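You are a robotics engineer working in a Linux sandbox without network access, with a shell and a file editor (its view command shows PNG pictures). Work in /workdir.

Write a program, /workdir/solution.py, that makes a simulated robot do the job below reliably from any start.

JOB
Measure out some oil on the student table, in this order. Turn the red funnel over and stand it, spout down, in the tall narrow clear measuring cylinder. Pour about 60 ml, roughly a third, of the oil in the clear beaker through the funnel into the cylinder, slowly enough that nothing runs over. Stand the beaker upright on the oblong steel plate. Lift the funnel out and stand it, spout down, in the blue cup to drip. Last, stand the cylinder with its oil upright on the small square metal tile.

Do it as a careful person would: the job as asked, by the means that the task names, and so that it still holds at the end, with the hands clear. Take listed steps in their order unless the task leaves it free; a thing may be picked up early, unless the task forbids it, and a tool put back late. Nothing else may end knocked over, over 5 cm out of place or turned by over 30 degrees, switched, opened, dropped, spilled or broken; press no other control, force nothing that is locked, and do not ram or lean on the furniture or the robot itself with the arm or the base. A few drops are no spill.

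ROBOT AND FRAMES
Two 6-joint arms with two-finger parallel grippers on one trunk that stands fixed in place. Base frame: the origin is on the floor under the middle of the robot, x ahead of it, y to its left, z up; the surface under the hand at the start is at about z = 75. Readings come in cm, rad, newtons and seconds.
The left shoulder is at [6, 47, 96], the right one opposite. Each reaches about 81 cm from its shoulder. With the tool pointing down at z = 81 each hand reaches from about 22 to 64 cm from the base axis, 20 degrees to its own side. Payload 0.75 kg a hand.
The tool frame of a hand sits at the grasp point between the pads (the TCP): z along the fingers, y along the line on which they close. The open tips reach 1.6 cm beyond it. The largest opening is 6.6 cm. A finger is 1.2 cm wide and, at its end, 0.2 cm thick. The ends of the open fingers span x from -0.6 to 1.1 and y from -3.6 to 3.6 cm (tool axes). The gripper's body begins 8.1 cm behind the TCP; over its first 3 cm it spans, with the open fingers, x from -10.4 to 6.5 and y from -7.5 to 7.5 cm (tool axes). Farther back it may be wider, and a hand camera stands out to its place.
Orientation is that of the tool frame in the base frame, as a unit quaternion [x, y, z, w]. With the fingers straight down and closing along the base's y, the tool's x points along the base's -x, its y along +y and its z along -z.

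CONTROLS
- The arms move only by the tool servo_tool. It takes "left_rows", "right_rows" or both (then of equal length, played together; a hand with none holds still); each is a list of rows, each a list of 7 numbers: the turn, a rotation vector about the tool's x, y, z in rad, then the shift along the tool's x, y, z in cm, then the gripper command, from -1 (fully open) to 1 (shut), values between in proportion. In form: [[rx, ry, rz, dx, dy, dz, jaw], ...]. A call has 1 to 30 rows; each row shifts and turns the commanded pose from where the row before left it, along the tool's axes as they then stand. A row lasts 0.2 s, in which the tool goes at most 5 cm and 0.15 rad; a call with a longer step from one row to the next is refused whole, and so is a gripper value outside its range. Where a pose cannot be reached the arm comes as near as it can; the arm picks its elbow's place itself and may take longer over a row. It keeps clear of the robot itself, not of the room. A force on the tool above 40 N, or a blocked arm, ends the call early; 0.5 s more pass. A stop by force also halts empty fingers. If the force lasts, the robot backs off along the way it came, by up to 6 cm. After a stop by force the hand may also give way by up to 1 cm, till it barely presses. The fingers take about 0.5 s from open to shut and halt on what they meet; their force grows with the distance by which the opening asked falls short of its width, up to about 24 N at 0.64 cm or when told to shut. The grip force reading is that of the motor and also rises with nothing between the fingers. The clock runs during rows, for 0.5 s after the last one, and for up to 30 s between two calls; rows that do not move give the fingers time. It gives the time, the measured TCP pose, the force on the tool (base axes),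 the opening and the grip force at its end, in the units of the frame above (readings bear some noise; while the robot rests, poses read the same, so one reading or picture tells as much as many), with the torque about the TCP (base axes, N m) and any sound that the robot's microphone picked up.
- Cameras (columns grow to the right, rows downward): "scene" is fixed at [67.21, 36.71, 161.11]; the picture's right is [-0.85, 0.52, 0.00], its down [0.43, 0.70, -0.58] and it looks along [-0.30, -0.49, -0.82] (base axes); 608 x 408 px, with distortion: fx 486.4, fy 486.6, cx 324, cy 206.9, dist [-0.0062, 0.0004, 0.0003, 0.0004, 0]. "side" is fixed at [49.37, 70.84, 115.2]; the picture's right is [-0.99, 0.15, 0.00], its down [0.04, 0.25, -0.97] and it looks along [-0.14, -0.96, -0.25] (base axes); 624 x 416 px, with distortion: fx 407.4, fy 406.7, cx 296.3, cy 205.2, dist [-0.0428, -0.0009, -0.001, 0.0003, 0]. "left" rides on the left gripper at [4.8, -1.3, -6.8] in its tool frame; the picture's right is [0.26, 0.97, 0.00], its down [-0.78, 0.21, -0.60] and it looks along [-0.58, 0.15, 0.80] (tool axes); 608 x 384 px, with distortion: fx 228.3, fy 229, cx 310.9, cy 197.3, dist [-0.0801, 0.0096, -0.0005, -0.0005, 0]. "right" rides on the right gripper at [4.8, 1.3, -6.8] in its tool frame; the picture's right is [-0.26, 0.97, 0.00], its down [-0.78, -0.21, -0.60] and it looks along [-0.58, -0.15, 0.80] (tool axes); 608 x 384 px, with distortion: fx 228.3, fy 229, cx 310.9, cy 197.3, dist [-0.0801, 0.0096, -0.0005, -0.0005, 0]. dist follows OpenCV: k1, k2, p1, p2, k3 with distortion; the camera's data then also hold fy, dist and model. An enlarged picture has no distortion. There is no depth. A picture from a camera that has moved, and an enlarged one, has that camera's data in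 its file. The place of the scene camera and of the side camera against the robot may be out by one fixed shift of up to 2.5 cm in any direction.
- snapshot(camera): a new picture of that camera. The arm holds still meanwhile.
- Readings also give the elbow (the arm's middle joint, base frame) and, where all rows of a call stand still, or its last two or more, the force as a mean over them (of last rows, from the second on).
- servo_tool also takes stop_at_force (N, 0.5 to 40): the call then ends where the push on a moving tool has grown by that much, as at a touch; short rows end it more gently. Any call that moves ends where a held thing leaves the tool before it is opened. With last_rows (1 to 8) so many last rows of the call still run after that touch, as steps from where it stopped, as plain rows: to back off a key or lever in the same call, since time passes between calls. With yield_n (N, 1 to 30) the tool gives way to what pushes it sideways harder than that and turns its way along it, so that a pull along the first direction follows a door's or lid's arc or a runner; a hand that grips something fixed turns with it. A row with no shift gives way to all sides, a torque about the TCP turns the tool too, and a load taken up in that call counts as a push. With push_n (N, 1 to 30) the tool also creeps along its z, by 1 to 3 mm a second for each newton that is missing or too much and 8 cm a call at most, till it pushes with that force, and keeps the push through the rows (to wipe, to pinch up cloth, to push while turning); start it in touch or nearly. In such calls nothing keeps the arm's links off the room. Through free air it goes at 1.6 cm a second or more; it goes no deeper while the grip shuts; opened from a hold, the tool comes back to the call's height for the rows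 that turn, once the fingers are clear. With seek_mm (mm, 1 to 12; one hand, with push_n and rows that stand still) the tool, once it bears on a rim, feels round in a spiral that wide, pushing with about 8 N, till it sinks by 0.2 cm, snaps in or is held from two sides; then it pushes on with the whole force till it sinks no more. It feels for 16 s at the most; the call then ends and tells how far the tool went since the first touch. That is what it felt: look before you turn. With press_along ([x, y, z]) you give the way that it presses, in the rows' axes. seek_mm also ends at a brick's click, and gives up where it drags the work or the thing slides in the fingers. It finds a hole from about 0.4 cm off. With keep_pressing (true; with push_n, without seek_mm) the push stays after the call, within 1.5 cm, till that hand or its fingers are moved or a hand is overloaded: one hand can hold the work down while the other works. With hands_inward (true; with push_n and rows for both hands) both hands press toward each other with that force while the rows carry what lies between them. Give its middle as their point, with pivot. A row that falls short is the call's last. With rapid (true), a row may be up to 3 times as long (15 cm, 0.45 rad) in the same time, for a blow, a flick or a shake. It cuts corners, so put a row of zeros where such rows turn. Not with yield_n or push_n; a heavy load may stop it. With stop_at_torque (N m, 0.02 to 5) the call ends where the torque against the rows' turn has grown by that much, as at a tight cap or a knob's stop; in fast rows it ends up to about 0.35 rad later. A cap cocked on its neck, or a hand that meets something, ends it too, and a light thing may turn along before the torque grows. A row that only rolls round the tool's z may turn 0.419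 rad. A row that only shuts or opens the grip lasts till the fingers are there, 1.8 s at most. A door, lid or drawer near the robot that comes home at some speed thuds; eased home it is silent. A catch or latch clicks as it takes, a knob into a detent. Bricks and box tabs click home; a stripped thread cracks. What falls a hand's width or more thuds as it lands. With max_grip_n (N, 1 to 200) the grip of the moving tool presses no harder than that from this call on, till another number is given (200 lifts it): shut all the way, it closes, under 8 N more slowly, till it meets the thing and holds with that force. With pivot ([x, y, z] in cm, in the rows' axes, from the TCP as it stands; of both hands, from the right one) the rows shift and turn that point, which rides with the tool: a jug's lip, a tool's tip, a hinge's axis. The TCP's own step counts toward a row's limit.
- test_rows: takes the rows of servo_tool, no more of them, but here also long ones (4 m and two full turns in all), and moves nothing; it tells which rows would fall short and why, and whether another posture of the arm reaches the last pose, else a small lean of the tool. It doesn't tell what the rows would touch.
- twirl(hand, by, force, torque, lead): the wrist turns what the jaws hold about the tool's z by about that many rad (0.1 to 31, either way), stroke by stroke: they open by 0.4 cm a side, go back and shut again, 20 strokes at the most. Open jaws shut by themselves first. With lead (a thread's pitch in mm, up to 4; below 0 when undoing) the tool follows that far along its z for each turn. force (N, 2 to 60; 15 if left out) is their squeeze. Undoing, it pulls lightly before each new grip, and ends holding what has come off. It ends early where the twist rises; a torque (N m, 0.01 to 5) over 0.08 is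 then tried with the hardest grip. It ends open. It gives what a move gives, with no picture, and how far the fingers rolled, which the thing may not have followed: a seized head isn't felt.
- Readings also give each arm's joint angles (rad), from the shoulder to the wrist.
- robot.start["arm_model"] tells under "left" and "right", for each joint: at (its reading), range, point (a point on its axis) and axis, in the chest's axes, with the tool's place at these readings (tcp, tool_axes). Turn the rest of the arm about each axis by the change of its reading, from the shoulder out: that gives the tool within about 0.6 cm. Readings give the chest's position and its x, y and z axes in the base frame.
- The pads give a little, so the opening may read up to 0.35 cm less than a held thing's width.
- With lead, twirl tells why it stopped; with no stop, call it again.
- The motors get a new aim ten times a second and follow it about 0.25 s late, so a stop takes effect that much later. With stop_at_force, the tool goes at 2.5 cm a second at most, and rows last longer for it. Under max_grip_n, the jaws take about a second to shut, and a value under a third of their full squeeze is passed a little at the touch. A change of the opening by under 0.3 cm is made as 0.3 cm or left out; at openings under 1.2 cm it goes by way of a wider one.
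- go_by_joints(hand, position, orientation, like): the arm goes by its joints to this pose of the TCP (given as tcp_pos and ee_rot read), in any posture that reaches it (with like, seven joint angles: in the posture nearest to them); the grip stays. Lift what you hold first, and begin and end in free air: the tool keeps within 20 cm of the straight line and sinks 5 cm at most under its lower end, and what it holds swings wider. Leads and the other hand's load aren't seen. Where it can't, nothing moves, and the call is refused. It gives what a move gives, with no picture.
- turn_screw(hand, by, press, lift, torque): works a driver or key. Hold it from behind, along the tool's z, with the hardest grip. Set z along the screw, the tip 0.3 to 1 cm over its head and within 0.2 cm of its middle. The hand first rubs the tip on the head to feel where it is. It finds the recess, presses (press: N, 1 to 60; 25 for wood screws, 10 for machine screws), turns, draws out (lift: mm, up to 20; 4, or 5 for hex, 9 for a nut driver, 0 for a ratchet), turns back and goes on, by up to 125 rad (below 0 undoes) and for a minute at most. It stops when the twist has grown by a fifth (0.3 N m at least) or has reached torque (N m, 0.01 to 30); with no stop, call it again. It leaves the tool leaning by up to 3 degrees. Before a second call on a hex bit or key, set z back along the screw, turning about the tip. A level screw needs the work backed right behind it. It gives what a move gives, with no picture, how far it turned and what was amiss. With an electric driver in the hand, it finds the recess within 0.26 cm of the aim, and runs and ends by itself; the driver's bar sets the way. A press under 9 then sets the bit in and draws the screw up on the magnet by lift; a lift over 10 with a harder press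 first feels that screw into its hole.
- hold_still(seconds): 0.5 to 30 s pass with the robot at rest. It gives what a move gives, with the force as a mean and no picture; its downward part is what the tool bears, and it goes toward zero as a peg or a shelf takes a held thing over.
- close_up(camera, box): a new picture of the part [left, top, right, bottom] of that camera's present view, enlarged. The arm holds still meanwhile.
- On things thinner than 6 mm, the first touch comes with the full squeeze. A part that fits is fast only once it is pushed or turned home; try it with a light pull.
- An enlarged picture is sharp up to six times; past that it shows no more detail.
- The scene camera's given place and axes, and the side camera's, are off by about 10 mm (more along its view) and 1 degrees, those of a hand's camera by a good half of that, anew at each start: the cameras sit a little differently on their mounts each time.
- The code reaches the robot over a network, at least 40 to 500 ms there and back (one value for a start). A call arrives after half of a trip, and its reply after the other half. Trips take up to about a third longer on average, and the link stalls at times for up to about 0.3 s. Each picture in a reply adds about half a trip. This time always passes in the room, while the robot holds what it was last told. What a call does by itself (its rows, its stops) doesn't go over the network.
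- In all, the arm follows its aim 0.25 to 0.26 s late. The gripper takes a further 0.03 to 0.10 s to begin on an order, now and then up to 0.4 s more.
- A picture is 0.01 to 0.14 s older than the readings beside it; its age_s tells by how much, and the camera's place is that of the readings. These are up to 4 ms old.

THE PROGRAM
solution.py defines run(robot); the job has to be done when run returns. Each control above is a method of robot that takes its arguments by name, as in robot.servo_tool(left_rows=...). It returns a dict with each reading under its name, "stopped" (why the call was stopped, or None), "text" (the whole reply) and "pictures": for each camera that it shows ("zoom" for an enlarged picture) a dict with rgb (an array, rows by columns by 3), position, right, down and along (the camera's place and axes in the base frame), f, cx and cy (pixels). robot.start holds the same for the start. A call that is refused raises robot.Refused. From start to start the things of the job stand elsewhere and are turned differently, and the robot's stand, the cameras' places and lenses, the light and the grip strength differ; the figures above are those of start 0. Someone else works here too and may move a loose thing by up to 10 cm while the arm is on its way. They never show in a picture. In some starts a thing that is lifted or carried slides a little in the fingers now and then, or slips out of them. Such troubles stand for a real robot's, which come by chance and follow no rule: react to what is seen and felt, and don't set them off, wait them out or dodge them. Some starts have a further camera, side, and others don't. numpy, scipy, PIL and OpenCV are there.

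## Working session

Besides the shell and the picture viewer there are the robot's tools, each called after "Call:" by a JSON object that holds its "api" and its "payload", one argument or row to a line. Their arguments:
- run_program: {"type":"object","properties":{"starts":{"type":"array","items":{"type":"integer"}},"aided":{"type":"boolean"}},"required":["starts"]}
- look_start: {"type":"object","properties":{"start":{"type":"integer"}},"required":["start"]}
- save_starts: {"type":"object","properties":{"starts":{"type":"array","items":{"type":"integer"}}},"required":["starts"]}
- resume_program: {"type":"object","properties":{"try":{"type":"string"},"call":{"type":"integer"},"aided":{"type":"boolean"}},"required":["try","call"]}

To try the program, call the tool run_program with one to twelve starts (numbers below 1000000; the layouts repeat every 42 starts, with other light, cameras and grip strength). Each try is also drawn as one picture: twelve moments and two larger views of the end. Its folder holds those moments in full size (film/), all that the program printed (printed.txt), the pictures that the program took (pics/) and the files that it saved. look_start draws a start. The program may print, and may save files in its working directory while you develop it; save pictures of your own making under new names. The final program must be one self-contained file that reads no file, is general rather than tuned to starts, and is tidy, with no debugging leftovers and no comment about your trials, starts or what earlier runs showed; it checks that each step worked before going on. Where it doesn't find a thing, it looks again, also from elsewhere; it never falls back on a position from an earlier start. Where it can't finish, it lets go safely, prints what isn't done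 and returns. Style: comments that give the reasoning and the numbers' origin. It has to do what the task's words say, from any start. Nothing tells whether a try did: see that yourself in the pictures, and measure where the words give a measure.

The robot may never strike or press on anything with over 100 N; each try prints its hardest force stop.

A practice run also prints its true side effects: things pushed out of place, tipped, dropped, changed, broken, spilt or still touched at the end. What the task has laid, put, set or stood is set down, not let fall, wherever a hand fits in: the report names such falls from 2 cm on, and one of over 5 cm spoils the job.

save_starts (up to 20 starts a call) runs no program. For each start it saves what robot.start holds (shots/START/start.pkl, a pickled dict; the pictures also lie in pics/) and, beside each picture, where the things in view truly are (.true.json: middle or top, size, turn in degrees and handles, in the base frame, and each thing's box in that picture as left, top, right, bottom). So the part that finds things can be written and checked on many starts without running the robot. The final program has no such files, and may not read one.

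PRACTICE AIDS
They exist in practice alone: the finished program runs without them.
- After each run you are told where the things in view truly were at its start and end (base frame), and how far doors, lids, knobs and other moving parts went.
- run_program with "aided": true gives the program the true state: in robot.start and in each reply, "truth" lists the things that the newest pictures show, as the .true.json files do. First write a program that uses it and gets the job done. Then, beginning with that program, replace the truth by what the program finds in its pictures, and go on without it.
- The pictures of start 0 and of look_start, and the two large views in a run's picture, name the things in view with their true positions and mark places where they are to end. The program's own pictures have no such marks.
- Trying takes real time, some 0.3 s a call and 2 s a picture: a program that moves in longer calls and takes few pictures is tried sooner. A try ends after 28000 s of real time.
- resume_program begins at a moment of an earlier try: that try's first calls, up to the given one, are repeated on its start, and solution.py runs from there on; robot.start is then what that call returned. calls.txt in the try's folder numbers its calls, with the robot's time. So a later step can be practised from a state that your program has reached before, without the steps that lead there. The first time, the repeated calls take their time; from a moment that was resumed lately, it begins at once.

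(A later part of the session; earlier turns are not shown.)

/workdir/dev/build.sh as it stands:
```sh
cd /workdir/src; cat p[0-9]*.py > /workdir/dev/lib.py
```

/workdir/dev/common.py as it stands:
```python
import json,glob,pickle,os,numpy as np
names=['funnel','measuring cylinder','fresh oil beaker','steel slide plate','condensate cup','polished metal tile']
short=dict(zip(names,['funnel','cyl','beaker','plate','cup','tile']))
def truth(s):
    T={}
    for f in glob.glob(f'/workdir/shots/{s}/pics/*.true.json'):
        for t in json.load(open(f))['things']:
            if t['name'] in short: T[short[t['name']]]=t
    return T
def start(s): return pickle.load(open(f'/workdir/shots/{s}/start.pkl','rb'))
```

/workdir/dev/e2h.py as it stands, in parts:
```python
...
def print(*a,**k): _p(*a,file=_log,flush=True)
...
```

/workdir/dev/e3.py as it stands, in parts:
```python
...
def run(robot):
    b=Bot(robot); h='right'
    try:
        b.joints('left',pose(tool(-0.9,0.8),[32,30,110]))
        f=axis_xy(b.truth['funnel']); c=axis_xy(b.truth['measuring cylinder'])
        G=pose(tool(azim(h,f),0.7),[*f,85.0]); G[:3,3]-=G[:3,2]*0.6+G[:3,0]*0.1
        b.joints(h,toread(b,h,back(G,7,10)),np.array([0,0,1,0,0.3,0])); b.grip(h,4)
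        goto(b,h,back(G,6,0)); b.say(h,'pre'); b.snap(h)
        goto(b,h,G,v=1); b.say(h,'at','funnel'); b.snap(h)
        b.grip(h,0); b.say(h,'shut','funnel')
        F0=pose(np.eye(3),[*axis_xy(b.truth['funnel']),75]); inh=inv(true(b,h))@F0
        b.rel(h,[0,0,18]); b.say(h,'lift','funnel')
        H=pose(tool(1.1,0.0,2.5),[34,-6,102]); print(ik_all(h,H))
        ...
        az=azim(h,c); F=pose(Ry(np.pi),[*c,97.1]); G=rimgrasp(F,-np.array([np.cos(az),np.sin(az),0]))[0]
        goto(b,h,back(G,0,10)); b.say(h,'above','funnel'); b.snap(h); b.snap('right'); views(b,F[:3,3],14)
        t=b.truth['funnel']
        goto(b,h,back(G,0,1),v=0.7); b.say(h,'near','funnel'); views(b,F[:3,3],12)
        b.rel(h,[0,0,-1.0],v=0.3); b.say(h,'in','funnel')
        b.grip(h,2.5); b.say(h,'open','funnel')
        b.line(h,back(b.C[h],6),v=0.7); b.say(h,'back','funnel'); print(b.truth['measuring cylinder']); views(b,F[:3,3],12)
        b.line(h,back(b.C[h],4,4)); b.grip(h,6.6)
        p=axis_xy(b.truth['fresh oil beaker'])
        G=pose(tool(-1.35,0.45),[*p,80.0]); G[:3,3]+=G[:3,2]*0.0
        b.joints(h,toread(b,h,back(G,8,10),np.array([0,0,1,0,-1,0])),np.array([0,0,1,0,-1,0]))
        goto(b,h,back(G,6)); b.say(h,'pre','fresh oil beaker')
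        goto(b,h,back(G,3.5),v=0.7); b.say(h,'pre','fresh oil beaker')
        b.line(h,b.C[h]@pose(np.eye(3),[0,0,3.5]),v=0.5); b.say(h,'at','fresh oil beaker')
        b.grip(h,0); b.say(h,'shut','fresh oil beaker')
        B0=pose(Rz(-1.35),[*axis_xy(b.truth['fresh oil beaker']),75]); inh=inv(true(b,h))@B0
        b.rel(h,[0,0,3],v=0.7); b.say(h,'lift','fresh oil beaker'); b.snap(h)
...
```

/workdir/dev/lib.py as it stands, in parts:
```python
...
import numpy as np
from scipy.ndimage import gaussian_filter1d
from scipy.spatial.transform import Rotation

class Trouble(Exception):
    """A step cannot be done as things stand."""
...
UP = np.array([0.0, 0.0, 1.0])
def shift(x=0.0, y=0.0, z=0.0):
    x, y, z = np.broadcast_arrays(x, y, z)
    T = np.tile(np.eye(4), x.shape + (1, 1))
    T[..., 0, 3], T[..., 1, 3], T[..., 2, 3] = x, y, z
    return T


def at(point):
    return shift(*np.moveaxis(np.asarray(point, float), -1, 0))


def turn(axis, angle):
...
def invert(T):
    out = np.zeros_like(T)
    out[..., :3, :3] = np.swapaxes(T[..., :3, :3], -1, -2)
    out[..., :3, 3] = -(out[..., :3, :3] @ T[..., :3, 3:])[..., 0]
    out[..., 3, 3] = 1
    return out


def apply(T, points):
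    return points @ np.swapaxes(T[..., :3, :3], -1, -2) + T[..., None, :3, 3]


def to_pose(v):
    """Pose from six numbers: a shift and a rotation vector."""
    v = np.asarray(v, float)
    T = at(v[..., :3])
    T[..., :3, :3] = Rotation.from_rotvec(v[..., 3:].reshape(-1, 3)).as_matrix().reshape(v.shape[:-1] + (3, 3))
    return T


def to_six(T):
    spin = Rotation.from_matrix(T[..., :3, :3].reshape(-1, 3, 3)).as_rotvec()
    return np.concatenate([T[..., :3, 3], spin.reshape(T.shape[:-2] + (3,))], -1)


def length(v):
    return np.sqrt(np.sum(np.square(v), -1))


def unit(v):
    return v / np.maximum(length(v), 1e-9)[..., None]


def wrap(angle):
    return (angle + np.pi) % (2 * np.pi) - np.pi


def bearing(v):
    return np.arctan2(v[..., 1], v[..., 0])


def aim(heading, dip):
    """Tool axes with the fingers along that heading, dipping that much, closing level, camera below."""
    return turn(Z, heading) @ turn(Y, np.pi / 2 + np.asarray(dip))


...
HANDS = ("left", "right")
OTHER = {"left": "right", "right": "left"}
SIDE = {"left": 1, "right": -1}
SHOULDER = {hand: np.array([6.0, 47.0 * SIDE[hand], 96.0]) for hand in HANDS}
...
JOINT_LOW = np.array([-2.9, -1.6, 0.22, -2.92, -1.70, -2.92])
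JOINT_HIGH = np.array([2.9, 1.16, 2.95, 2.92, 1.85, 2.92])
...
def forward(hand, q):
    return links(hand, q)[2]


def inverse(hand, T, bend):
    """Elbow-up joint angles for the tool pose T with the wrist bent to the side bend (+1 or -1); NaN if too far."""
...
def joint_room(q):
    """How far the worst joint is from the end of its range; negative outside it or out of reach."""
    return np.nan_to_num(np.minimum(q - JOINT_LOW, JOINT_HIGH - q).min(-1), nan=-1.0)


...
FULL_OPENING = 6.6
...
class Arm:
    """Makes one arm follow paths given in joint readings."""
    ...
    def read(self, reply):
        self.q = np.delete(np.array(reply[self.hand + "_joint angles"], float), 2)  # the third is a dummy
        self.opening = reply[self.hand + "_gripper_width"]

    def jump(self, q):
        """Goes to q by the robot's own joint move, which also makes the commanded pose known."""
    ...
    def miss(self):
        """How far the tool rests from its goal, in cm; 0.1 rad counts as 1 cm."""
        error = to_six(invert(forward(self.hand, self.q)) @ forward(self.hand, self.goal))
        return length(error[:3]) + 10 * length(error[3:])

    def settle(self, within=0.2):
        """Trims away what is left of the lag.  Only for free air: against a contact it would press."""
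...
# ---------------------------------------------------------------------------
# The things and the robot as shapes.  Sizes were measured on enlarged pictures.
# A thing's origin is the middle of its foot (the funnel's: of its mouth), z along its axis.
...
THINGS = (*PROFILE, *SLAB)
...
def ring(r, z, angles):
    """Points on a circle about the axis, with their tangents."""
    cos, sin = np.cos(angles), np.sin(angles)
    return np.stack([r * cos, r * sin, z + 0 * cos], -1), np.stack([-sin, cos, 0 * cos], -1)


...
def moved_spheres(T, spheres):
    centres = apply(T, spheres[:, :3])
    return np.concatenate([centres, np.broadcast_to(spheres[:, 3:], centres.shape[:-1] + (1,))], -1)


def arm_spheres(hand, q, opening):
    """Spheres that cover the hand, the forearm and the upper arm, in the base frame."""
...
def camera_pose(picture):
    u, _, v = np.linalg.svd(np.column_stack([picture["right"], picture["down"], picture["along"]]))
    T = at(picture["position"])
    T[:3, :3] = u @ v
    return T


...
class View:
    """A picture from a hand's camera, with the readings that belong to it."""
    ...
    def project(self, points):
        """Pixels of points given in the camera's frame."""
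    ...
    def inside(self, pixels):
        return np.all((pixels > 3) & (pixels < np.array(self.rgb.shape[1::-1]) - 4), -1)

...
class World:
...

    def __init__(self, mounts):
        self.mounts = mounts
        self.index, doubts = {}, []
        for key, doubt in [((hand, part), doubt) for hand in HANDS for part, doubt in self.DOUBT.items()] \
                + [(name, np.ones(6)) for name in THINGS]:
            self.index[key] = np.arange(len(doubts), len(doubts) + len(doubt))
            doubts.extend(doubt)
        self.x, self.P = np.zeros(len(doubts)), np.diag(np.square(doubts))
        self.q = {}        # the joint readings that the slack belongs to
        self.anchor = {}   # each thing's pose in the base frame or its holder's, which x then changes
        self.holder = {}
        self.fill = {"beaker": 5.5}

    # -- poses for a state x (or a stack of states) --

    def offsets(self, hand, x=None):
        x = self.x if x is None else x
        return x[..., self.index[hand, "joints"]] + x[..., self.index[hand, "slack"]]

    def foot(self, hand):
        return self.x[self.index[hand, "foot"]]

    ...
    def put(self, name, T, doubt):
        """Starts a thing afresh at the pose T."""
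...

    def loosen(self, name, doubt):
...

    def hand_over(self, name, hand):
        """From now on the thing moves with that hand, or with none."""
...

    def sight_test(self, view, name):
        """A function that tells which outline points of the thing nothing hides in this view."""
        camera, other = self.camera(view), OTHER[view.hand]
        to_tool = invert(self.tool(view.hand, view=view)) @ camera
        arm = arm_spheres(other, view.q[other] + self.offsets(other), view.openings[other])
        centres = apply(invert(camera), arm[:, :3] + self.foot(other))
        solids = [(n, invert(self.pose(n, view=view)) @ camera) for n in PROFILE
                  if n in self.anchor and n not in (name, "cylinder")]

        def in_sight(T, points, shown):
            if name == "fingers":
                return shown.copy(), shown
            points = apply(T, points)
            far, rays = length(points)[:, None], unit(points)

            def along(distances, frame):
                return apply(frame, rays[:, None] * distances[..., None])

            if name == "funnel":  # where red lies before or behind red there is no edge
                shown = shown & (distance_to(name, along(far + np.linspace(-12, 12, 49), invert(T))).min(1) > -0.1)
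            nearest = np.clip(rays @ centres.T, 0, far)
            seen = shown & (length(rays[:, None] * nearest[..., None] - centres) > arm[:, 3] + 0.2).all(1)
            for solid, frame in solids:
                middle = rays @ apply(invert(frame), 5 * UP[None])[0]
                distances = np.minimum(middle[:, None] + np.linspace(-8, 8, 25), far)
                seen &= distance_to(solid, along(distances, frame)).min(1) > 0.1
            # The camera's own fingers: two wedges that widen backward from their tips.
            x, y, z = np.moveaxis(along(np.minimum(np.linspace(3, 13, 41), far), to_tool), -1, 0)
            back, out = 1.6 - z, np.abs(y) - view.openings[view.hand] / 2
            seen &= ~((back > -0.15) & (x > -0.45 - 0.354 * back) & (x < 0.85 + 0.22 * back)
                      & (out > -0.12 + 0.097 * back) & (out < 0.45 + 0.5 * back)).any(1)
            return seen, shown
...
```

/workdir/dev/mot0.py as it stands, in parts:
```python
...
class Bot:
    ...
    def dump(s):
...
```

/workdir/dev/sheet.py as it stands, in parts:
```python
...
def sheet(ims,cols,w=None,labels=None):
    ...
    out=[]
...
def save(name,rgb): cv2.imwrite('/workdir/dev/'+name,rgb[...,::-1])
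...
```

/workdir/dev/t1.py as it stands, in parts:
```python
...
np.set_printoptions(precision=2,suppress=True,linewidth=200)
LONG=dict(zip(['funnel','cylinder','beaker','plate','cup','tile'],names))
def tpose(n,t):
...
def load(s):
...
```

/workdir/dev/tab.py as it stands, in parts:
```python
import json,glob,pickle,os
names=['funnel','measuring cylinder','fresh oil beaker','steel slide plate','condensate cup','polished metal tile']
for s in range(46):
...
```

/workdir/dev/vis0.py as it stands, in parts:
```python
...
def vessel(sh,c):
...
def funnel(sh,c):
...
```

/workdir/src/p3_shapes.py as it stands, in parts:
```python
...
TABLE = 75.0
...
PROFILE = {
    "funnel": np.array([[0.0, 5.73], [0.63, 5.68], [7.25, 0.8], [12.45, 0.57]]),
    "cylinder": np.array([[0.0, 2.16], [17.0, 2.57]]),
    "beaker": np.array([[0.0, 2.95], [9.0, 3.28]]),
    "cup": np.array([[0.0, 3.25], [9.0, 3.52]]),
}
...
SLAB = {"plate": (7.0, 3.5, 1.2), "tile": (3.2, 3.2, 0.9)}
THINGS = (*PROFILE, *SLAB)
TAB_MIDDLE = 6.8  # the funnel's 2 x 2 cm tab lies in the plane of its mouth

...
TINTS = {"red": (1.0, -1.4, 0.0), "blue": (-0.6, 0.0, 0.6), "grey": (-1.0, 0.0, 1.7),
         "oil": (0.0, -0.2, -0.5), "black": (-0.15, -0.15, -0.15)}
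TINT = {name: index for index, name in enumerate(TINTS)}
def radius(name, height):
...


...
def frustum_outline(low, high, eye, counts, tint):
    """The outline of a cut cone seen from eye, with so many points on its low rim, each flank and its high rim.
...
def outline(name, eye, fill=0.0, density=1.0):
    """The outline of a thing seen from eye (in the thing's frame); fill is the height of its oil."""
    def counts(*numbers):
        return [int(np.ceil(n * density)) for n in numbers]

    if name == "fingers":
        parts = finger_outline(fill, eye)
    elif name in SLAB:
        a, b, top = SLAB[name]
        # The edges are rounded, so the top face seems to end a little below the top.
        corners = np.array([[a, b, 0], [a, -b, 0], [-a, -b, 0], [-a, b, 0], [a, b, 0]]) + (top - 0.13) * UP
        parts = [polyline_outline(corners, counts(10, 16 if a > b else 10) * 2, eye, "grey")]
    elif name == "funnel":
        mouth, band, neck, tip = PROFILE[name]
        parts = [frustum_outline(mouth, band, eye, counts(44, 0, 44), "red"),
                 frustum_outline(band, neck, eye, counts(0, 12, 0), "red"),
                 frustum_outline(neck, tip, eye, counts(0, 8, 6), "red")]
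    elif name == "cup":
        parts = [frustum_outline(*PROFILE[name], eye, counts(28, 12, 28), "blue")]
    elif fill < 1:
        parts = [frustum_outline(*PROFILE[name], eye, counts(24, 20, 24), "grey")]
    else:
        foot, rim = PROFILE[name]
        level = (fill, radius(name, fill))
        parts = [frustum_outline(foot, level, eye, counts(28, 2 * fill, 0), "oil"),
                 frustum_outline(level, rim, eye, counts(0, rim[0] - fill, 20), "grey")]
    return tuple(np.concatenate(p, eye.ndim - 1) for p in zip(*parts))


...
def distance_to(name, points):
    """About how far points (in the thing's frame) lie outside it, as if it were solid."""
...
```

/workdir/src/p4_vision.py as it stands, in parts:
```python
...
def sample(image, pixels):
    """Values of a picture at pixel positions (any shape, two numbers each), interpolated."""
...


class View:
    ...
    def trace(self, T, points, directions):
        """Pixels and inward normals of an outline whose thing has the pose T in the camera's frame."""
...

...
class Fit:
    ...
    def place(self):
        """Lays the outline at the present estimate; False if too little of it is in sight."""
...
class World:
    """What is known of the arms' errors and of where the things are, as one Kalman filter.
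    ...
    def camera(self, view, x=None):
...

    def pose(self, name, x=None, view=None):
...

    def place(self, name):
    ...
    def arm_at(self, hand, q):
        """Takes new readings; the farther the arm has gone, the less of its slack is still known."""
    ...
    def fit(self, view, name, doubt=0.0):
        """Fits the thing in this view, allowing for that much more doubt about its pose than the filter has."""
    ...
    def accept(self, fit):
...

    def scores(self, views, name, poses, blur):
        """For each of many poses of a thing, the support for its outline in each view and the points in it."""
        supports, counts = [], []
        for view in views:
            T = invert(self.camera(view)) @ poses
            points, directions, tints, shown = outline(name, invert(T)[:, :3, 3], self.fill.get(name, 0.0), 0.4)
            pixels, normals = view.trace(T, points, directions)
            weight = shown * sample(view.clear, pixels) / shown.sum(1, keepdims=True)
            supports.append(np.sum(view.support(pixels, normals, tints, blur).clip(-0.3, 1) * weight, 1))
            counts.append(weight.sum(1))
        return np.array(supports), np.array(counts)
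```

```bash
cd /workdir/dev; python3 - <<'E'
from sheet import *
import pickle
ims=[cv2.imread('/workdir/runs/004_start0/pics/%03d_zoom.png'%i)[...,::-1] for i in (5,6,3)]
D=pickle.load(open('/workdir/runs/010_start19/data.pkl','rb'))['pics']
print([(i,e['cam']) for i,e in enumerate(D) if e['cam'] in('left','right')])
D8=pickle.load(open('/workdir/runs/008_start19/data.pkl','rb'))['pics']
print([(i,e['cam']) for i,e in enumerate(D8) if e['cam'] in('left','right')])
L=[e for e in D8 if e['cam']=='left']
ims+=[e['pic']['rgb'] for e in L[-3:]]
save('s1.png',sheet(ims,3,620))
E
```

```text
[(0, 'right'), (1, 'right'), (2, 'left'), (3, 'right'), (4, 'left'), (5, 'left'), (8, 'left'), (11, 'left'), (12, 'right'), (19, 'left'), (30, 'left'), (31, 'right')]
[(0, 'right'), (1, 'right')]
```

View /workdir/dev/s1.png

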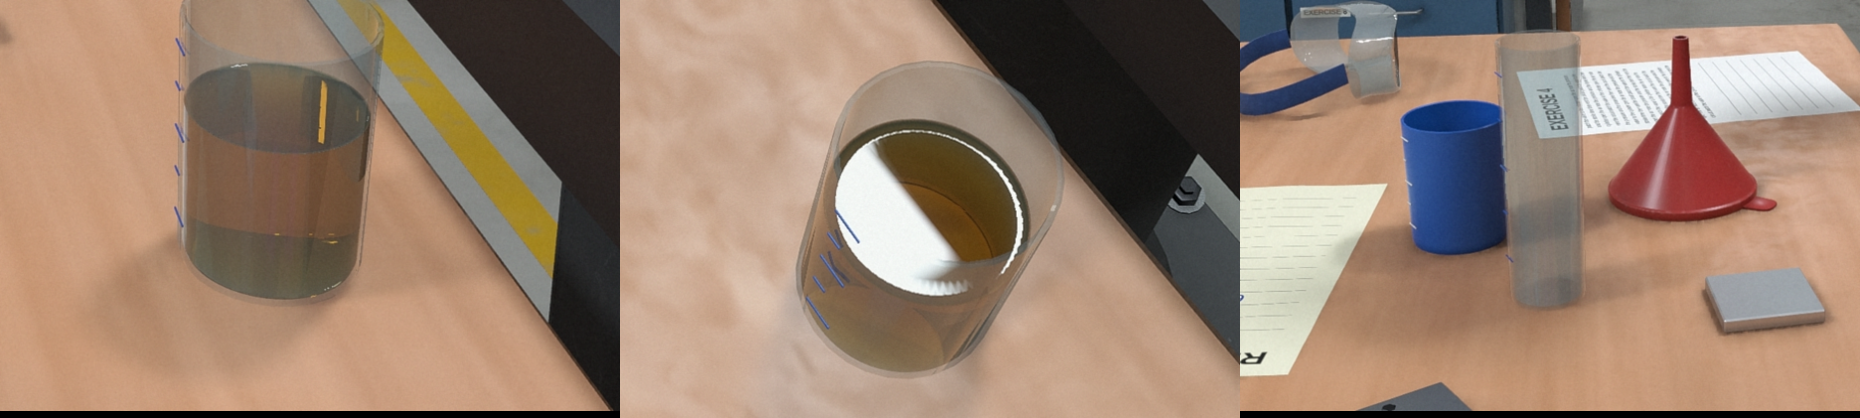

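```bash
cd /workdir/src; python3 - <<'E'
s=open('p3_shapes.py').read()
s=s.replace('''"oil": (0.0, -0.2, -0.5), "black"''','''"glass": (-1.8, 0.55, 0.9), "oil": (-0.5, -0.1, -0.4), "black"''')
s=s.replace('''counts(24, 20, 24), "grey")]''','''counts(24, 20, 24), "glass")]''')
s=s.replace('''        foot, rim = PROFILE[name]
        level = (fill, radius(name, fill))
        parts = [frustum_outline(foot, level, eye, counts(28, 2 * fill, 0), "oil"),
                 frustum_outline(level, rim, eye, counts(0, rim[0] - fill, 20), "grey")]''','''        bottom, level = ((z, radius(name, z) - WALL) for z in (FLOOR, fill))
        rim = PROFILE[name][-1]
        parts = [frustum_outline(bottom, level, eye, counts(28, 2 * fill, 0), "oil"),
                 frustum_outline((fill, radius(name, fill)), rim, eye, counts(0, rim[0] - fill, 20), "glass")]''')
s=s.replace('''TAB_MIDDLE =''','''WALL, FLOOR = 0.15, 0.25  # thickness of the glass
TAB_MIDDLE =''')
open('p3_shapes.py','w').write(s)
s=open('p4_vision.py').read()
i=s.index('    def scores(')
s=s[:i]+'''    def support(self, views, name, poses, blur, density):
        """For each of many poses of a thing, the mean support for its outline over the views that show it."""
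        total, weights = 0.0, 0.0
        for view in views:
            T = invert(self.camera(view)) @ poses
            points, directions, tints, shown = outline(name, invert(T)[:, :3, 3], self.fill.get(name, 0.0), density)
            pixels, normals = view.trace(T, points, directions)
            weight = shown * sample(view.clear, pixels) / shown.sum(1, keepdims=True)
            total += np.sum(view.support(pixels, normals, tints, blur).clip(-0.3, 1) * weight, 1)
            weights += weight.sum(1)
        return total / (weights + 0.2 + 0.1 * len(views))

    def candidates(self, views, name, near=None):
        """The likeliest poses of a thing that stands on the table, with their support, best first."""
        # The search covers what the arms can reach, or 10 cm and a little around the last known place.
        x, y = np.mgrid[20:82:1.0, -42:46:1.0].reshape(2, -1)
        if near is not None:
            close = np.hypot(x - near[0], y - near[1]) < 13
            x, y = x[close], y[close]
        free = np.ones(len(x), bool)
        for other in set(self.anchor) - set(self.holder) - {name}:
            free &= distance_to(other, apply(invert(self.pose(other)), np.column_stack([x, y, 0 * x + TABLE]))) > 2
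        yaws = np.radians({"plate": np.arange(0, 180, 12), "tile": np.arange(0, 90, 15)}.get(name, [0]))
        poses = shift(x[free], y[free], TABLE) @ turn(Z, yaws)[:, None]
        support = np.array([self.support(views, name, row, 2.2, 0.35) for row in poses])
        poses, support = poses[support.argmax(0), np.arange(support.shape[1])], support.max(0)
        steps = np.arange(-0.75, 0.8, 0.25)
        nudges = np.array([shift(dx, dy) @ turn(Z, yaw) for dx in steps for dy in steps
                           for yaw in (steps / 6 if name in SLAB else [0.0])])
        found = []
        for _ in range(5):
            best = poses[support.argmax()]
            support[length(poses[:, :3, 3] - best[:3, 3]) < 3] = -1
            fine = self.support(views, name, best @ nudges, 1.0, 1.0)
            found.append((fine.max(), best @ nudges[fine.argmax()]))
        return sorted(found, key=lambda candidate: -candidate[0])
'''
open('p4_vision.py','w').write(s)
E
bash ../dev/build.sh; cd ../dev; cat > t3.py <<'E'
from t1 import *
import time
def track(W,V,ns):
    o={}
    for v in V:
        for h in HANDS: W.arm_at(h,v.q[h])
        for n in ns:
            f=W.fit(v,n)
            if f.quality>0.55 and f.share>0.3: W.accept(f)
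            if f.share>0.3: o.setdefault(n,[]).append(int(10*f.quality))
    return o
for s in range(100,112):
    V,m,T=load(s); W=World(m); t0=time.time()
    track(W,V[:2],['fingers']); o=''
    for n in ['funnel','cup']:
        c=[W.candidates([v],n)[0] for v in V]
        o+=f'\n   {n}'+' '.join('%.2f(%.0f)'%(a,length((b-T[n])[:2,3])) for a,b in c)
    print(s,round(time.time()-t0,1),o)
E
python3 t3.py
```

```text
100 1.3 
   funnel0.46(4) 0.55(1) 0.45(4) 0.44(4) 0.44(7) 0.66(1) 0.25(26) 0.27(1)
   cup0.44(34) 0.72(2) 0.31(15) 0.54(5) 0.59(7) 0.72(2) 0.73(1) 0.73(2)
101 1.3 
   funnel0.42(1) 0.49(1) 0.36(2) 0.48(6) 0.48(2) 0.25(2) 0.48(1) 0.20(9)
   cup0.61(2) 0.73(2) 0.63(3) 0.59(4) 0.66(1) 0.70(2) 0.71(2) 0.73(1)
102 1.3 
   funnel0.48(3) 0.46(4) 0.61(3) 0.53(1) 0.65(2) 0.33(4) 0.48(4) 0.44(4)
   cup0.47(21) 0.58(5) 0.45(42) 0.67(2) 0.70(2) 0.50(5) 0.72(5) 0.73(5)
103 1.2 
   funnel0.63(1) 0.55(1) 0.63(1) 0.55(1) 0.60(1) 0.57(1) 0.54(1) 0.48(2)
   cup0.41(1) 0.73(1) 0.58(1) 0.71(1) 0.63(1) 0.74(1) 0.74(0) 0.73(1)
104 1.2 
   funnel0.65(1) 0.50(2) 0.59(1) 0.61(2) 0.61(2) 0.48(3) 0.43(4) 0.29(3)
   cup0.54(13) 0.73(3) 0.71(1) 0.73(2) 0.76(2) 0.73(3) 0.65(2) 0.63(2)
105 1.2 
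   funnel0.61(3) 0.63(2) 0.61(3) 0.26(2) 0.59(3) 0.56(2) 0.25(26) 0.36(1)
   cup0.38(2) 0.73(1) 0.71(1) 0.76(1) 0.72(1) 0.69(1) 0.68(2) 0.70(1)
106 1.2 
   funnel0.65(1) 0.47(3) 0.50(1) 0.62(3) 0.60(2) 0.43(3) 0.32(2) 0.27(2)
   cup0.51(4) 0.69(4) 0.63(2) 0.76(2) 0.73(1) 0.58(4) 0.53(5) 0.65(3)
107 1.2 
   funnel0.49(5) 0.61(5) 0.59(4) 0.38(4) 0.50(3) 0.63(6) 0.35(4) 0.40(5)
   cup0.49(19) 0.72(8) 0.43(15) 0.55(6) 0.62(5) 0.69(10) 0.59(5) 0.55(10)
108 1.2 
   funnel0.60(1) 0.48(5) 0.61(1) 0.36(4) 0.51(3) 0.49(3) 0.32(2) 0.40(3)
   cup0.53(5) 0.63(6) 0.55(2) 0.67(3) 0.69(2) 0.67(5) 0.67(4) 0.70(5)
109 1.2 
   funnel0.62(3) 0.49(2) 0.55(4) 0.53(2) 0.53(4) 0.39(3) 0.52(5) 0.44(4)
   cup0.68(3) 0.41(0) 0.62(4) 0.73(3) 0.65(5) 0.49(1) 0.60(4) 0.61(5)
110 1.2 
   funnel0.45(2) 0.64(1) 0.42(3) 0.46(5) 0.46(2) 0.34(0) 0.60(0) 0.48(0)
   cup0.54(12) 0.50(2) 0.61(6) 0.67(2) 0.72(3) 0.50(1) 0.76(1) 0.75(1)
111 1.2 
   funnel0.54(1) 0.47(2) 0.47(1) 0.58(1) 0.55(1) 0.25(40) 0.63(2) 0.18(28)
   cup0.72(1) 0.48(5) 0.73(2) 0.72(0) 0.71(0) 0.39(5) 0.75(3) 0.69(3)
```

```bash
cd /workdir/dev; cat > t3.py <<'E'
from t1 import *
import time
STAND=np.array([1,1,.02,.003,.003,.01])
def track(W,V,ns,th=0.55):
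    o={}
    for v in V:
        for h in HANDS: W.arm_at(h,v.q[h])
        for n in ns:
            f=W.fit(v,n)
            if f.quality>th and f.share>0.3: W.accept(f)
            if f.share>0.3: o.setdefault(n,[]).append(int(10*f.quality))
    return o
for s in range(100,112):
    V,m,T=load(s); W=World(m); t0=time.time()
    track(W,V[:2],['fingers']); o=''
    for n in ['funnel','cup']:
        c=[W.candidates([v],n)[0] for v in V]; w=np.array([a for a,b in c])**3; p=np.array([b[:3,3] for a,b in c])
        near=(length(p[:,None]-p)<8)*w; k=near.sum(1).argmax(); W.put(n,at(near[k]@p/near[k].sum()),STAND*[4,4,1,1,1,1])
    track(W,V,['funnel','cup'],0.7); track(W,V,['funnel','cup'],0.7)
    for n in ['beaker','cylinder','plate','tile']:
        c=W.candidates(V,n); o+=f' {n[:3]} '+' '.join('%.2f(%.0f)'%(a,length((b-T[n])[:2,3])) for a,b in c[:2])
        W.put(n,c[0][1],STAND*[.5,.5,1,1,1,8 if n in SLAB else 1]); track(W,V,[n])
    q=track(W,V,THINGS)
    A=np.array([W.place(n)[:2] for n in THINGS]); B=np.array([T[n][:2,3] for n in THINGS]); a=A-A.mean(0); b=B-B.mean(0); th=np.arctan2((a[:,0]*b[:,1]-a[:,1]*b[:,0]).sum(),(a*b).sum())
    print(s,round(time.time()-t0,1),o,'\n    err',length(a@turn(Z,th)[:2,:2].T-b),'shift',(A-B).mean(0),' '.join(n[:3]+''.join(map(str,q[n])) for n in THINGS))
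E
python3 t3.py
```

```text
100 7.5  bea 0.63(2) 0.38(22) cyl 0.69(2) 0.27(1) pla 0.72(1) 0.50(22) til 0.79(1) 0.44(50) 
    err [0.21 0.07 0.21 0.41 0.19 0.17] shift [ 1.24 -0.57] fun9898995 cyl98877989 bea9979998 cup899788 pla999999 til89999988
101 7.1  bea 0.61(1) 0.34(24) cyl 0.56(1) 0.22(39) pla 0.68(1) 0.42(2) til 0.68(1) 0.36(64) 
    err [0.2  0.21 0.12 0.2  0.11 0.12] shift [0.72 0.24] fun8888987 cyl7644787 bea8775889 cup89998999 pla9999898 til9898
102 7.6  bea 0.52(1) 0.23(20) cyl 0.56(1) 0.23(33) pla 0.70(1) 0.51(20) til 0.75(0) 0.47(39) 
    err [0.2  0.13 0.22 0.45 0.3  0.25] shift [ 0.45 -0.65] fun88899798 cyl6895999 bea46656477 cup798888 pla989898 til98799
103 7.2  bea 0.57(0) 0.36(23) cyl 0.60(0) 0.21(36) pla 0.63(1) 0.51(22) til 0.76(0) 0.41(54) 
    err [0.12 0.05 0.22 0.22 0.24 0.08] shift [ 0.35 -0.04] fun88999888 cyl75477698 bea55579 cup9899998 pla9899989 til998798
104 6.3  bea 0.57(1) 0.32(33) cyl 0.63(1) 0.21(55) pla 0.68(1) 0.38(2) til 0.77(1) 0.35(46) 
    err [0.21 0.18 0.24 0.24 0.2  0.09] shift [0.61 0.38] fun9888978 cyl7777889 bea58279 cup9999998 pla999979 til99977999
105 6.6  bea 0.49(0) 0.35(16) cyl 0.59(0) 0.27(2) pla 0.61(1) 0.36(34) til 0.74(0) 0.38(41) 
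    err [0.33 0.36 0.24 0.17 0.22 0.07] shift [ 0.4  -0.19] fun889988 cyl57762889 bea4779 cup9999999 pla98999888 til9989789
106 6.8  bea 0.56(1) 0.32(16) cyl 0.62(1) 0.19(63) pla 0.70(1) 0.38(1) til 0.67(0) 0.35(50) 
    err [0.39 0.27 0.21 0.2  0.2  0.12] shift [0.47 0.41] fun9889996 cyl65644789 bea674779 cup9899999 pla9989899 til9998
107 6.5  bea 0.58(1) 0.35(16) cyl 0.63(1) 0.20(3) pla 0.64(1) 0.47(19) til 0.63(0) 0.42(44) 
    err [0.27 0.09 0.36 0.46 0.2  0.03] shift [ 0.65 -0.19] fun89999978 cyl8988777 bea8876768 cup999989 pla9899988 til88989999
108 6.6  bea 0.53(0) 0.34(20) cyl 0.62(0) 0.22(19) pla 0.71(0) 0.46(2) til 0.63(0) 0.37(49) 
    err [0.3  0.14 0.13 0.2  0.24 0.16] shift [ 0.1  -0.24] fun98879988 cyl65487587 bea9957765 cup9899999 pla999988 til979
109 6.7  bea 0.54(0) 0.29(34) cyl 0.60(1) 0.20(2) pla 0.64(0) 0.40(34) til 0.75(0) 0.33(49) 
    err [0.12 0.07 0.04 0.11 0.16 0.1 ] shift [-0.3  -0.18] fun78899887 cyl6989666 bea767779 cup88999889 pla9999888 til9989799
110 6.9  bea 0.60(1) 0.34(21) cyl 0.61(0) 0.21(27) pla 0.68(0) 0.40(2) til 0.68(0) 0.36(58) 
    err [0.21 0.12 0.11 0.2  0.32 0.17] shift [ 0.26 -0.11] fun8989888 cyl8599788 bea796778 cup899799 pla99989 til9897
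111 6.2  bea 0.60(1) 0.26(14) cyl 0.55(1) 0.19(33) pla 0.68(1) 0.42(3) til 0.72(0) 0.36(57) 
    err [0.28 0.08 0.05 0.29 0.43 0.22] shift [ 0.92 -0.15] fun8889868 cyl7589487 bea9966786 cup98999897 pla9989898 til99879
```

```bash
cd /workdir/src; python3 - <<'E'
s=open('p4_vision.py').read()
s=s.replace('''        self.fill = {"beaker": 5.5}
''','''        self.fill = {"beaker": 5.5}
        self.tab_votes = np.zeros(len(self.TAB_ANGLES))
''')
s=s.replace('''    def __init__(self, mounts):
''','''    # Doubt about a thing known to stand upright on a level top, per cm of doubt about its place.
    STANDING = np.array([1.0, 1.0, 0.03, 0.003, 0.003, 0.15])
    TAB_ANGLES = np.radians(np.arange(0, 360, 7.5))

    def __init__(self, mounts):
''')
s+='''
    def vote_on_tab(self, view):
        """Notes where around the funnel's mouth there is red beyond the rim, and where there is none."""
        T = invert(self.camera(view)) @ self.pose("funnel", view=view)
        if abs(unit(invert(T)[:3, 3])[2]) < 0.3:  # seen edge on, the tab is too thin to show
            return
        points = ring(TAB_MIDDLE + 0.2, 0.1, self.TAB_ANGLES)[0]
        pixels = view.project(apply(T, points))
        seen = self.sight_test(view, "funnel", 0.4)(T, points, view.inside(pixels))[0]
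        colours = sample(view.rgb, pixels[None])[0]
        self.tab_votes += seen * np.where(colours[:, 0] > 1.9 * colours[:, 1] + 8, 1, -1)

    def tab_places(self):
        """The angles about the funnel's axis at which its tab may be."""
        best = self.tab_votes.max()
        return self.TAB_ANGLES[self.tab_votes >= (0.5 * best if best > 0 else best)]
'''
s=s.replace('def sight_test(self, view, name):','def sight_test(self, view, name, own_gap=-0.1):').replace('invert(T))).min(1) > -0.1)','invert(T))).min(1) > own_gap)')
open('p4_vision.py','w').write(s)
s=open('p1_geometry.py').read()
s=s.replace('''from scipy.ndimage import gaussian_filter1d
''','''from scipy.sparse.csgraph import dijkstra
''')
open('p1_geometry.py','w').write(s)
E
cat > p5_plan.py <<'E'


# ---------------------------------------------------------------------------
# Planning.  Joint angles here are the true ones: readings plus the offsets found.
# ---------------------------------------------------------------------------

HEADINGS = turn(Z, np.radians(np.arange(0, 360, 12)))
# The arms stand on a platform whose front edge and top are at about this x and z.
PLATFORM = (18.0, 83.5)
# Under this bend the wrist is near its singular posture, where small tool moves swing it round.
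LEAST_BEND = 0.28
# How much a joint's travel counts in the length of a way.
JOINT_WEIGHT = np.array([1.0, 1.0, 0.8, 0.4, 0.5, 0.25])


def side_grips(heights, dips, short=0.0):
    """Tool poses, in a round thing's frame, that take it from the side with the fingers sloping down."""
    return np.array([shift(z=height) @ aim(0.0, dip) @ shift(z=-short) for height in heights for dip in dips])


def rim_grips(slants):
    """Tool poses, in the funnel's frame, that pinch its wall just inside the rim, one finger in and one out."""
    # The fingers follow the 36 degree cone, turned by a slant in the plane of the wall for more reach.
    wall = shift(5.45, 0, 0.6) @ turn(Y, -np.radians(36)) @ turn(Z, np.pi / 2)
    return np.array([wall @ turn(Y, slant) @ shift(z=0.4) @ turn(Z, flip) for slant in slants for flip in (0, np.pi)])


def surface_spheres(name):
    """Points (as spheres of no size) over the outside of a round thing, about 2 cm apart."""
    top = PROFILE[name][-1, 0]
    rings = [ring(radius(name, z), z, np.linspace(0, 2 * np.pi, 4 + int(2 * radius(name, z)), endpoint=False))[0]
             for z in np.linspace(0, top, 2 + int(top / 3))]
    return np.pad(np.vstack(rings), ((0, 0), (0, 1)))


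def travel(a, b):
    return length((a - b) * JOINT_WEIGHT)


class Planner:
    """Judges postures of one arm among the things as they are now known, and finds ways between them."""

    def __init__(self, world, hand, openings):
        self.world, self.hand = world, hand
        self.foot = world.foot(hand)
        self.opening = openings[hand]
        self.start = world.q[hand] + world.offsets(hand)
        self.things = {name: world.pose(name) for name in world.anchor if world.holder.get(name) != hand}
        self.load = None
        for name, holder in world.holder.items():
            if holder == hand:
                self.load = name, invert(world.tool(hand)) @ world.pose(name)
        other = OTHER[hand]
        self.other_arm = arm_spheres(other, world.q[other] + world.offsets(other), openings[other])
        self.other_arm[:, :3] += world.foot(other)

    def joints(self, T, bend):
        return inverse(self.hand, at(-self.foot) @ T, bend)

    def tool(self, q):
        return at(self.foot) @ forward(self.hand, q)

    def spheres(self, q, opening):
        spheres = arm_spheres(self.hand, q, opening)
        spheres[..., :3] += self.foot
        return spheres

    def gap_to_things(self, spheres, names):
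        gap = np.full(spheres.shape[:-2], 99.0)
        for name in names:
            points = apply(invert(self.things[name]), spheres[..., :3])
            distance = distance_to(name, points)
            if name == "funnel":
                tabs = ring(TAB_MIDDLE, 0.0, self.world.tab_places()[::2])[0]
                distance = np.minimum(distance, length(points[..., None, :] - tabs).min(-1) - 0.8)
            gap = np.minimum(gap, (distance - spheres[..., 3]).min(-1))
        return gap

    def gap(self, q, opening=None, load=None, target=None, support=(), arms=True):
        """The least distance from arm and load to anything else, for a stack of postures.

        The fingers may touch the target, and the load may touch its supports.
        """
        spheres = self.spheres(q, self.opening if opening is None else opening)
        others = [name for name in self.things if name != target and (load is None or name != load[0])]
        gap = self.gap_to_things(spheres, others)
        if target in self.things:
            gap = np.minimum(gap, self.gap_to_things(spheres[..., 10:, :], [target]) + 1.0)
        if load is not None:
            carried = moved_spheres(self.tool(q) @ load[1], surface_spheres(load[0]))
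            gap = np.minimum(gap, self.gap_to_things(carried, [name for name in others if name not in support]))
            if not support:
                gap = np.minimum(gap, carried[..., 2].min(-1) - TABLE)
            spheres = np.concatenate([carried + [0, 0, 1.5 * bool(support), 0], spheres], -2)
        moving = spheres[..., :-4, :]  # the upper arm is always over the platform
        x, z, r = moving[..., 0], moving[..., 2], moving[..., 3]
        platform = np.hypot(np.maximum(x - PLATFORM[0], 0), np.maximum(z - PLATFORM[1], 0))
        gap = np.minimum(gap, (np.minimum(z - TABLE, platform) - r).min(-1))
        if arms:
            a, b = spheres[..., :3], self.other_arm[:, :3]
            apart = np.sqrt(np.maximum(np.sum(a * a, -1)[..., None] + np.sum(b * b, -1) - 2 * a @ b.T, 0))
            gap = np.minimum(gap, (apart - spheres[..., 3:] - self.other_arm[:, 3]).min((-1, -2)) - 1.0)
        return gap

    def rate(self, poses, *checks):
        """Rates short runs of tool poses (..., steps, 4, 4) for both wrist bends.

        Each check is the steps it applies to and arguments for gap.  Gives merits (2, ...), minus
        infinity for what cannot be done, and joint angles (2, ..., steps, 6).
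        """
        q = np.array([self.joints(poses, bend) for bend in (1, -1)])
        room = np.minimum(joint_room(q), np.nan_to_num(np.abs(q[..., 4])) - LEAST_BEND).min(-1)
        smooth = np.nan_to_num(np.abs(np.diff(q, axis=-2))).max((-1, -2)) < 1.2
        good = (room > 0) & smooth
        merit = np.full(room.shape, -np.inf)
        if good.any():
            gap = np.min([self.gap(q[good][:, steps], arms=False, **options).min(-1) for steps, options in checks], 0)
            # Room to spare counts up to 4 cm and 0.25 rad; a rolled-over forearm is less stiff and sure.
            merit[good] = np.where(gap > 0.4, 3 * np.log(np.clip(gap, 0.4, 4) / 4), -np.inf) \
                + 8 * np.minimum(room[good] - 0.25, 0) - 0.3 * np.abs(q[good][..., 3]).max(-1)
        return merit, q

    def line(self, T):
        """Joint angles that take the tool straight to T."""
        begin = self.tool(self.start)
        step = to_six(invert(begin) @ T)
        count = 2 + int(max(length(step[:3]) / 0.7, length(step[3:]) / 0.04))
        return self.along(begin @ to_pose(np.linspace(0, 1, count)[1:, None] * step))

    def along(self, poses):
        path = self.joints(poses, np.sign(self.start[4]))
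        # Corrections may use up a little of the room that the plan left.
        if joint_room(path).min() < -0.05 or np.abs(np.diff(np.vstack([self.start, path]), axis=0)).max() > 0.5:
            raise Trouble(f"the {self.hand} arm cannot go straight there")
        return path

    def way(self, goal, lean=None):
        """A free way to the posture goal, straight in the joints between via postures.

        With lean, the load's axis keeps within that angle of the vertical.
        """
        ends = np.array([self.start, goal])
        tools, end_gaps = self.tool(ends), self.gap(ends, load=self.load)

        def free(q):
            # 3 cm from everything, except close to the two ends, which may be nearer than that.
            T = self.tool(q)
            away = length(T[:, None, :3, 3] - tools[:, :3, 3])
            ok = self.gap(q, load=self.load) > np.minimum((end_gaps - 0.3 + 0.15 * away).min(1), 3.0)
            return ok if lean is None else ok & (np.abs((T @ self.load[1])[:, 2, 2]) > np.cos(lean))

        def between(a, b):
            return np.linspace(a, b, 3 + int(travel(a, b) / 0.025))

        if free(between(*ends)).all():
            return self.past_singularity(ends)
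        rng = np.random.default_rng(0)
        share = np.clip(rng.uniform(-0.3, 1.3, (500, 1)), 0, 1)
        places = tools[0, :3, 3] + share * (tools[1, :3, 3] - tools[0, :3, 3])
        places += rng.normal(0, 1, (500, 3)) * rng.uniform(0, 9, (500, 1)) + rng.uniform(0, 24, (500, 1)) * UP
        poses = turn(Z, rng.normal(0, 0.35, 500)) @ tools[share.round().astype(int)[:, 0]]
        poses[:, :3, 3] = places
        vias = np.vstack([self.joints(poses, 1), self.joints(poses, -1),
                          ends[0] + share * (ends[1] - ends[0]) + rng.normal(0, 0.25, (500, 6)) - [0, 0.3, 0, 0, 0, 0]])
        vias = rng.permutation(vias[joint_room(vias) > 0])
        nodes = np.vstack([ends, vias[free(vias)][:160]])
        costs, checked = travel(nodes[:, None], nodes) + 0.1, set()
        for _ in range(900):
            distances, before = dijkstra(costs, indices=1, return_predecessors=True)
            if np.isinf(distances[0]):
                break
            chain = [0]
            while chain[-1] != 1:
                chain.append(before[chain[-1]])
            for a, b in zip(chain, chain[1:]):
                if (a, b) not in checked and not free(between(nodes[a], nodes[b])).all():
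                    costs[a, b] = costs[b, a] = np.inf
                    break
                checked.add((a, b))
            else:
                return self.past_singularity(nodes[chain])
        raise Trouble(f"no free way for the {self.hand} arm")

    @staticmethod
    def past_singularity(corners):
        """Fills in a way; where the wrist is straight the forearm's roll waits, so the robot cannot mistake it."""
        path = np.vstack([np.linspace(a, b, 60)[1:] for a, b in zip(corners, corners[1:])])
        steps = np.diff(np.vstack([corners[0], path]), axis=0)
        owed = 0.0
        for q, step in zip(path[:-1], steps):
            paid = -step[3] if abs(q[4]) < 0.12 else np.clip(owed, -0.03, 0.03)
            owed -= paid
            q[3] -= owed
            q[5] += owed  # the hand's own roll stands in for it meanwhile
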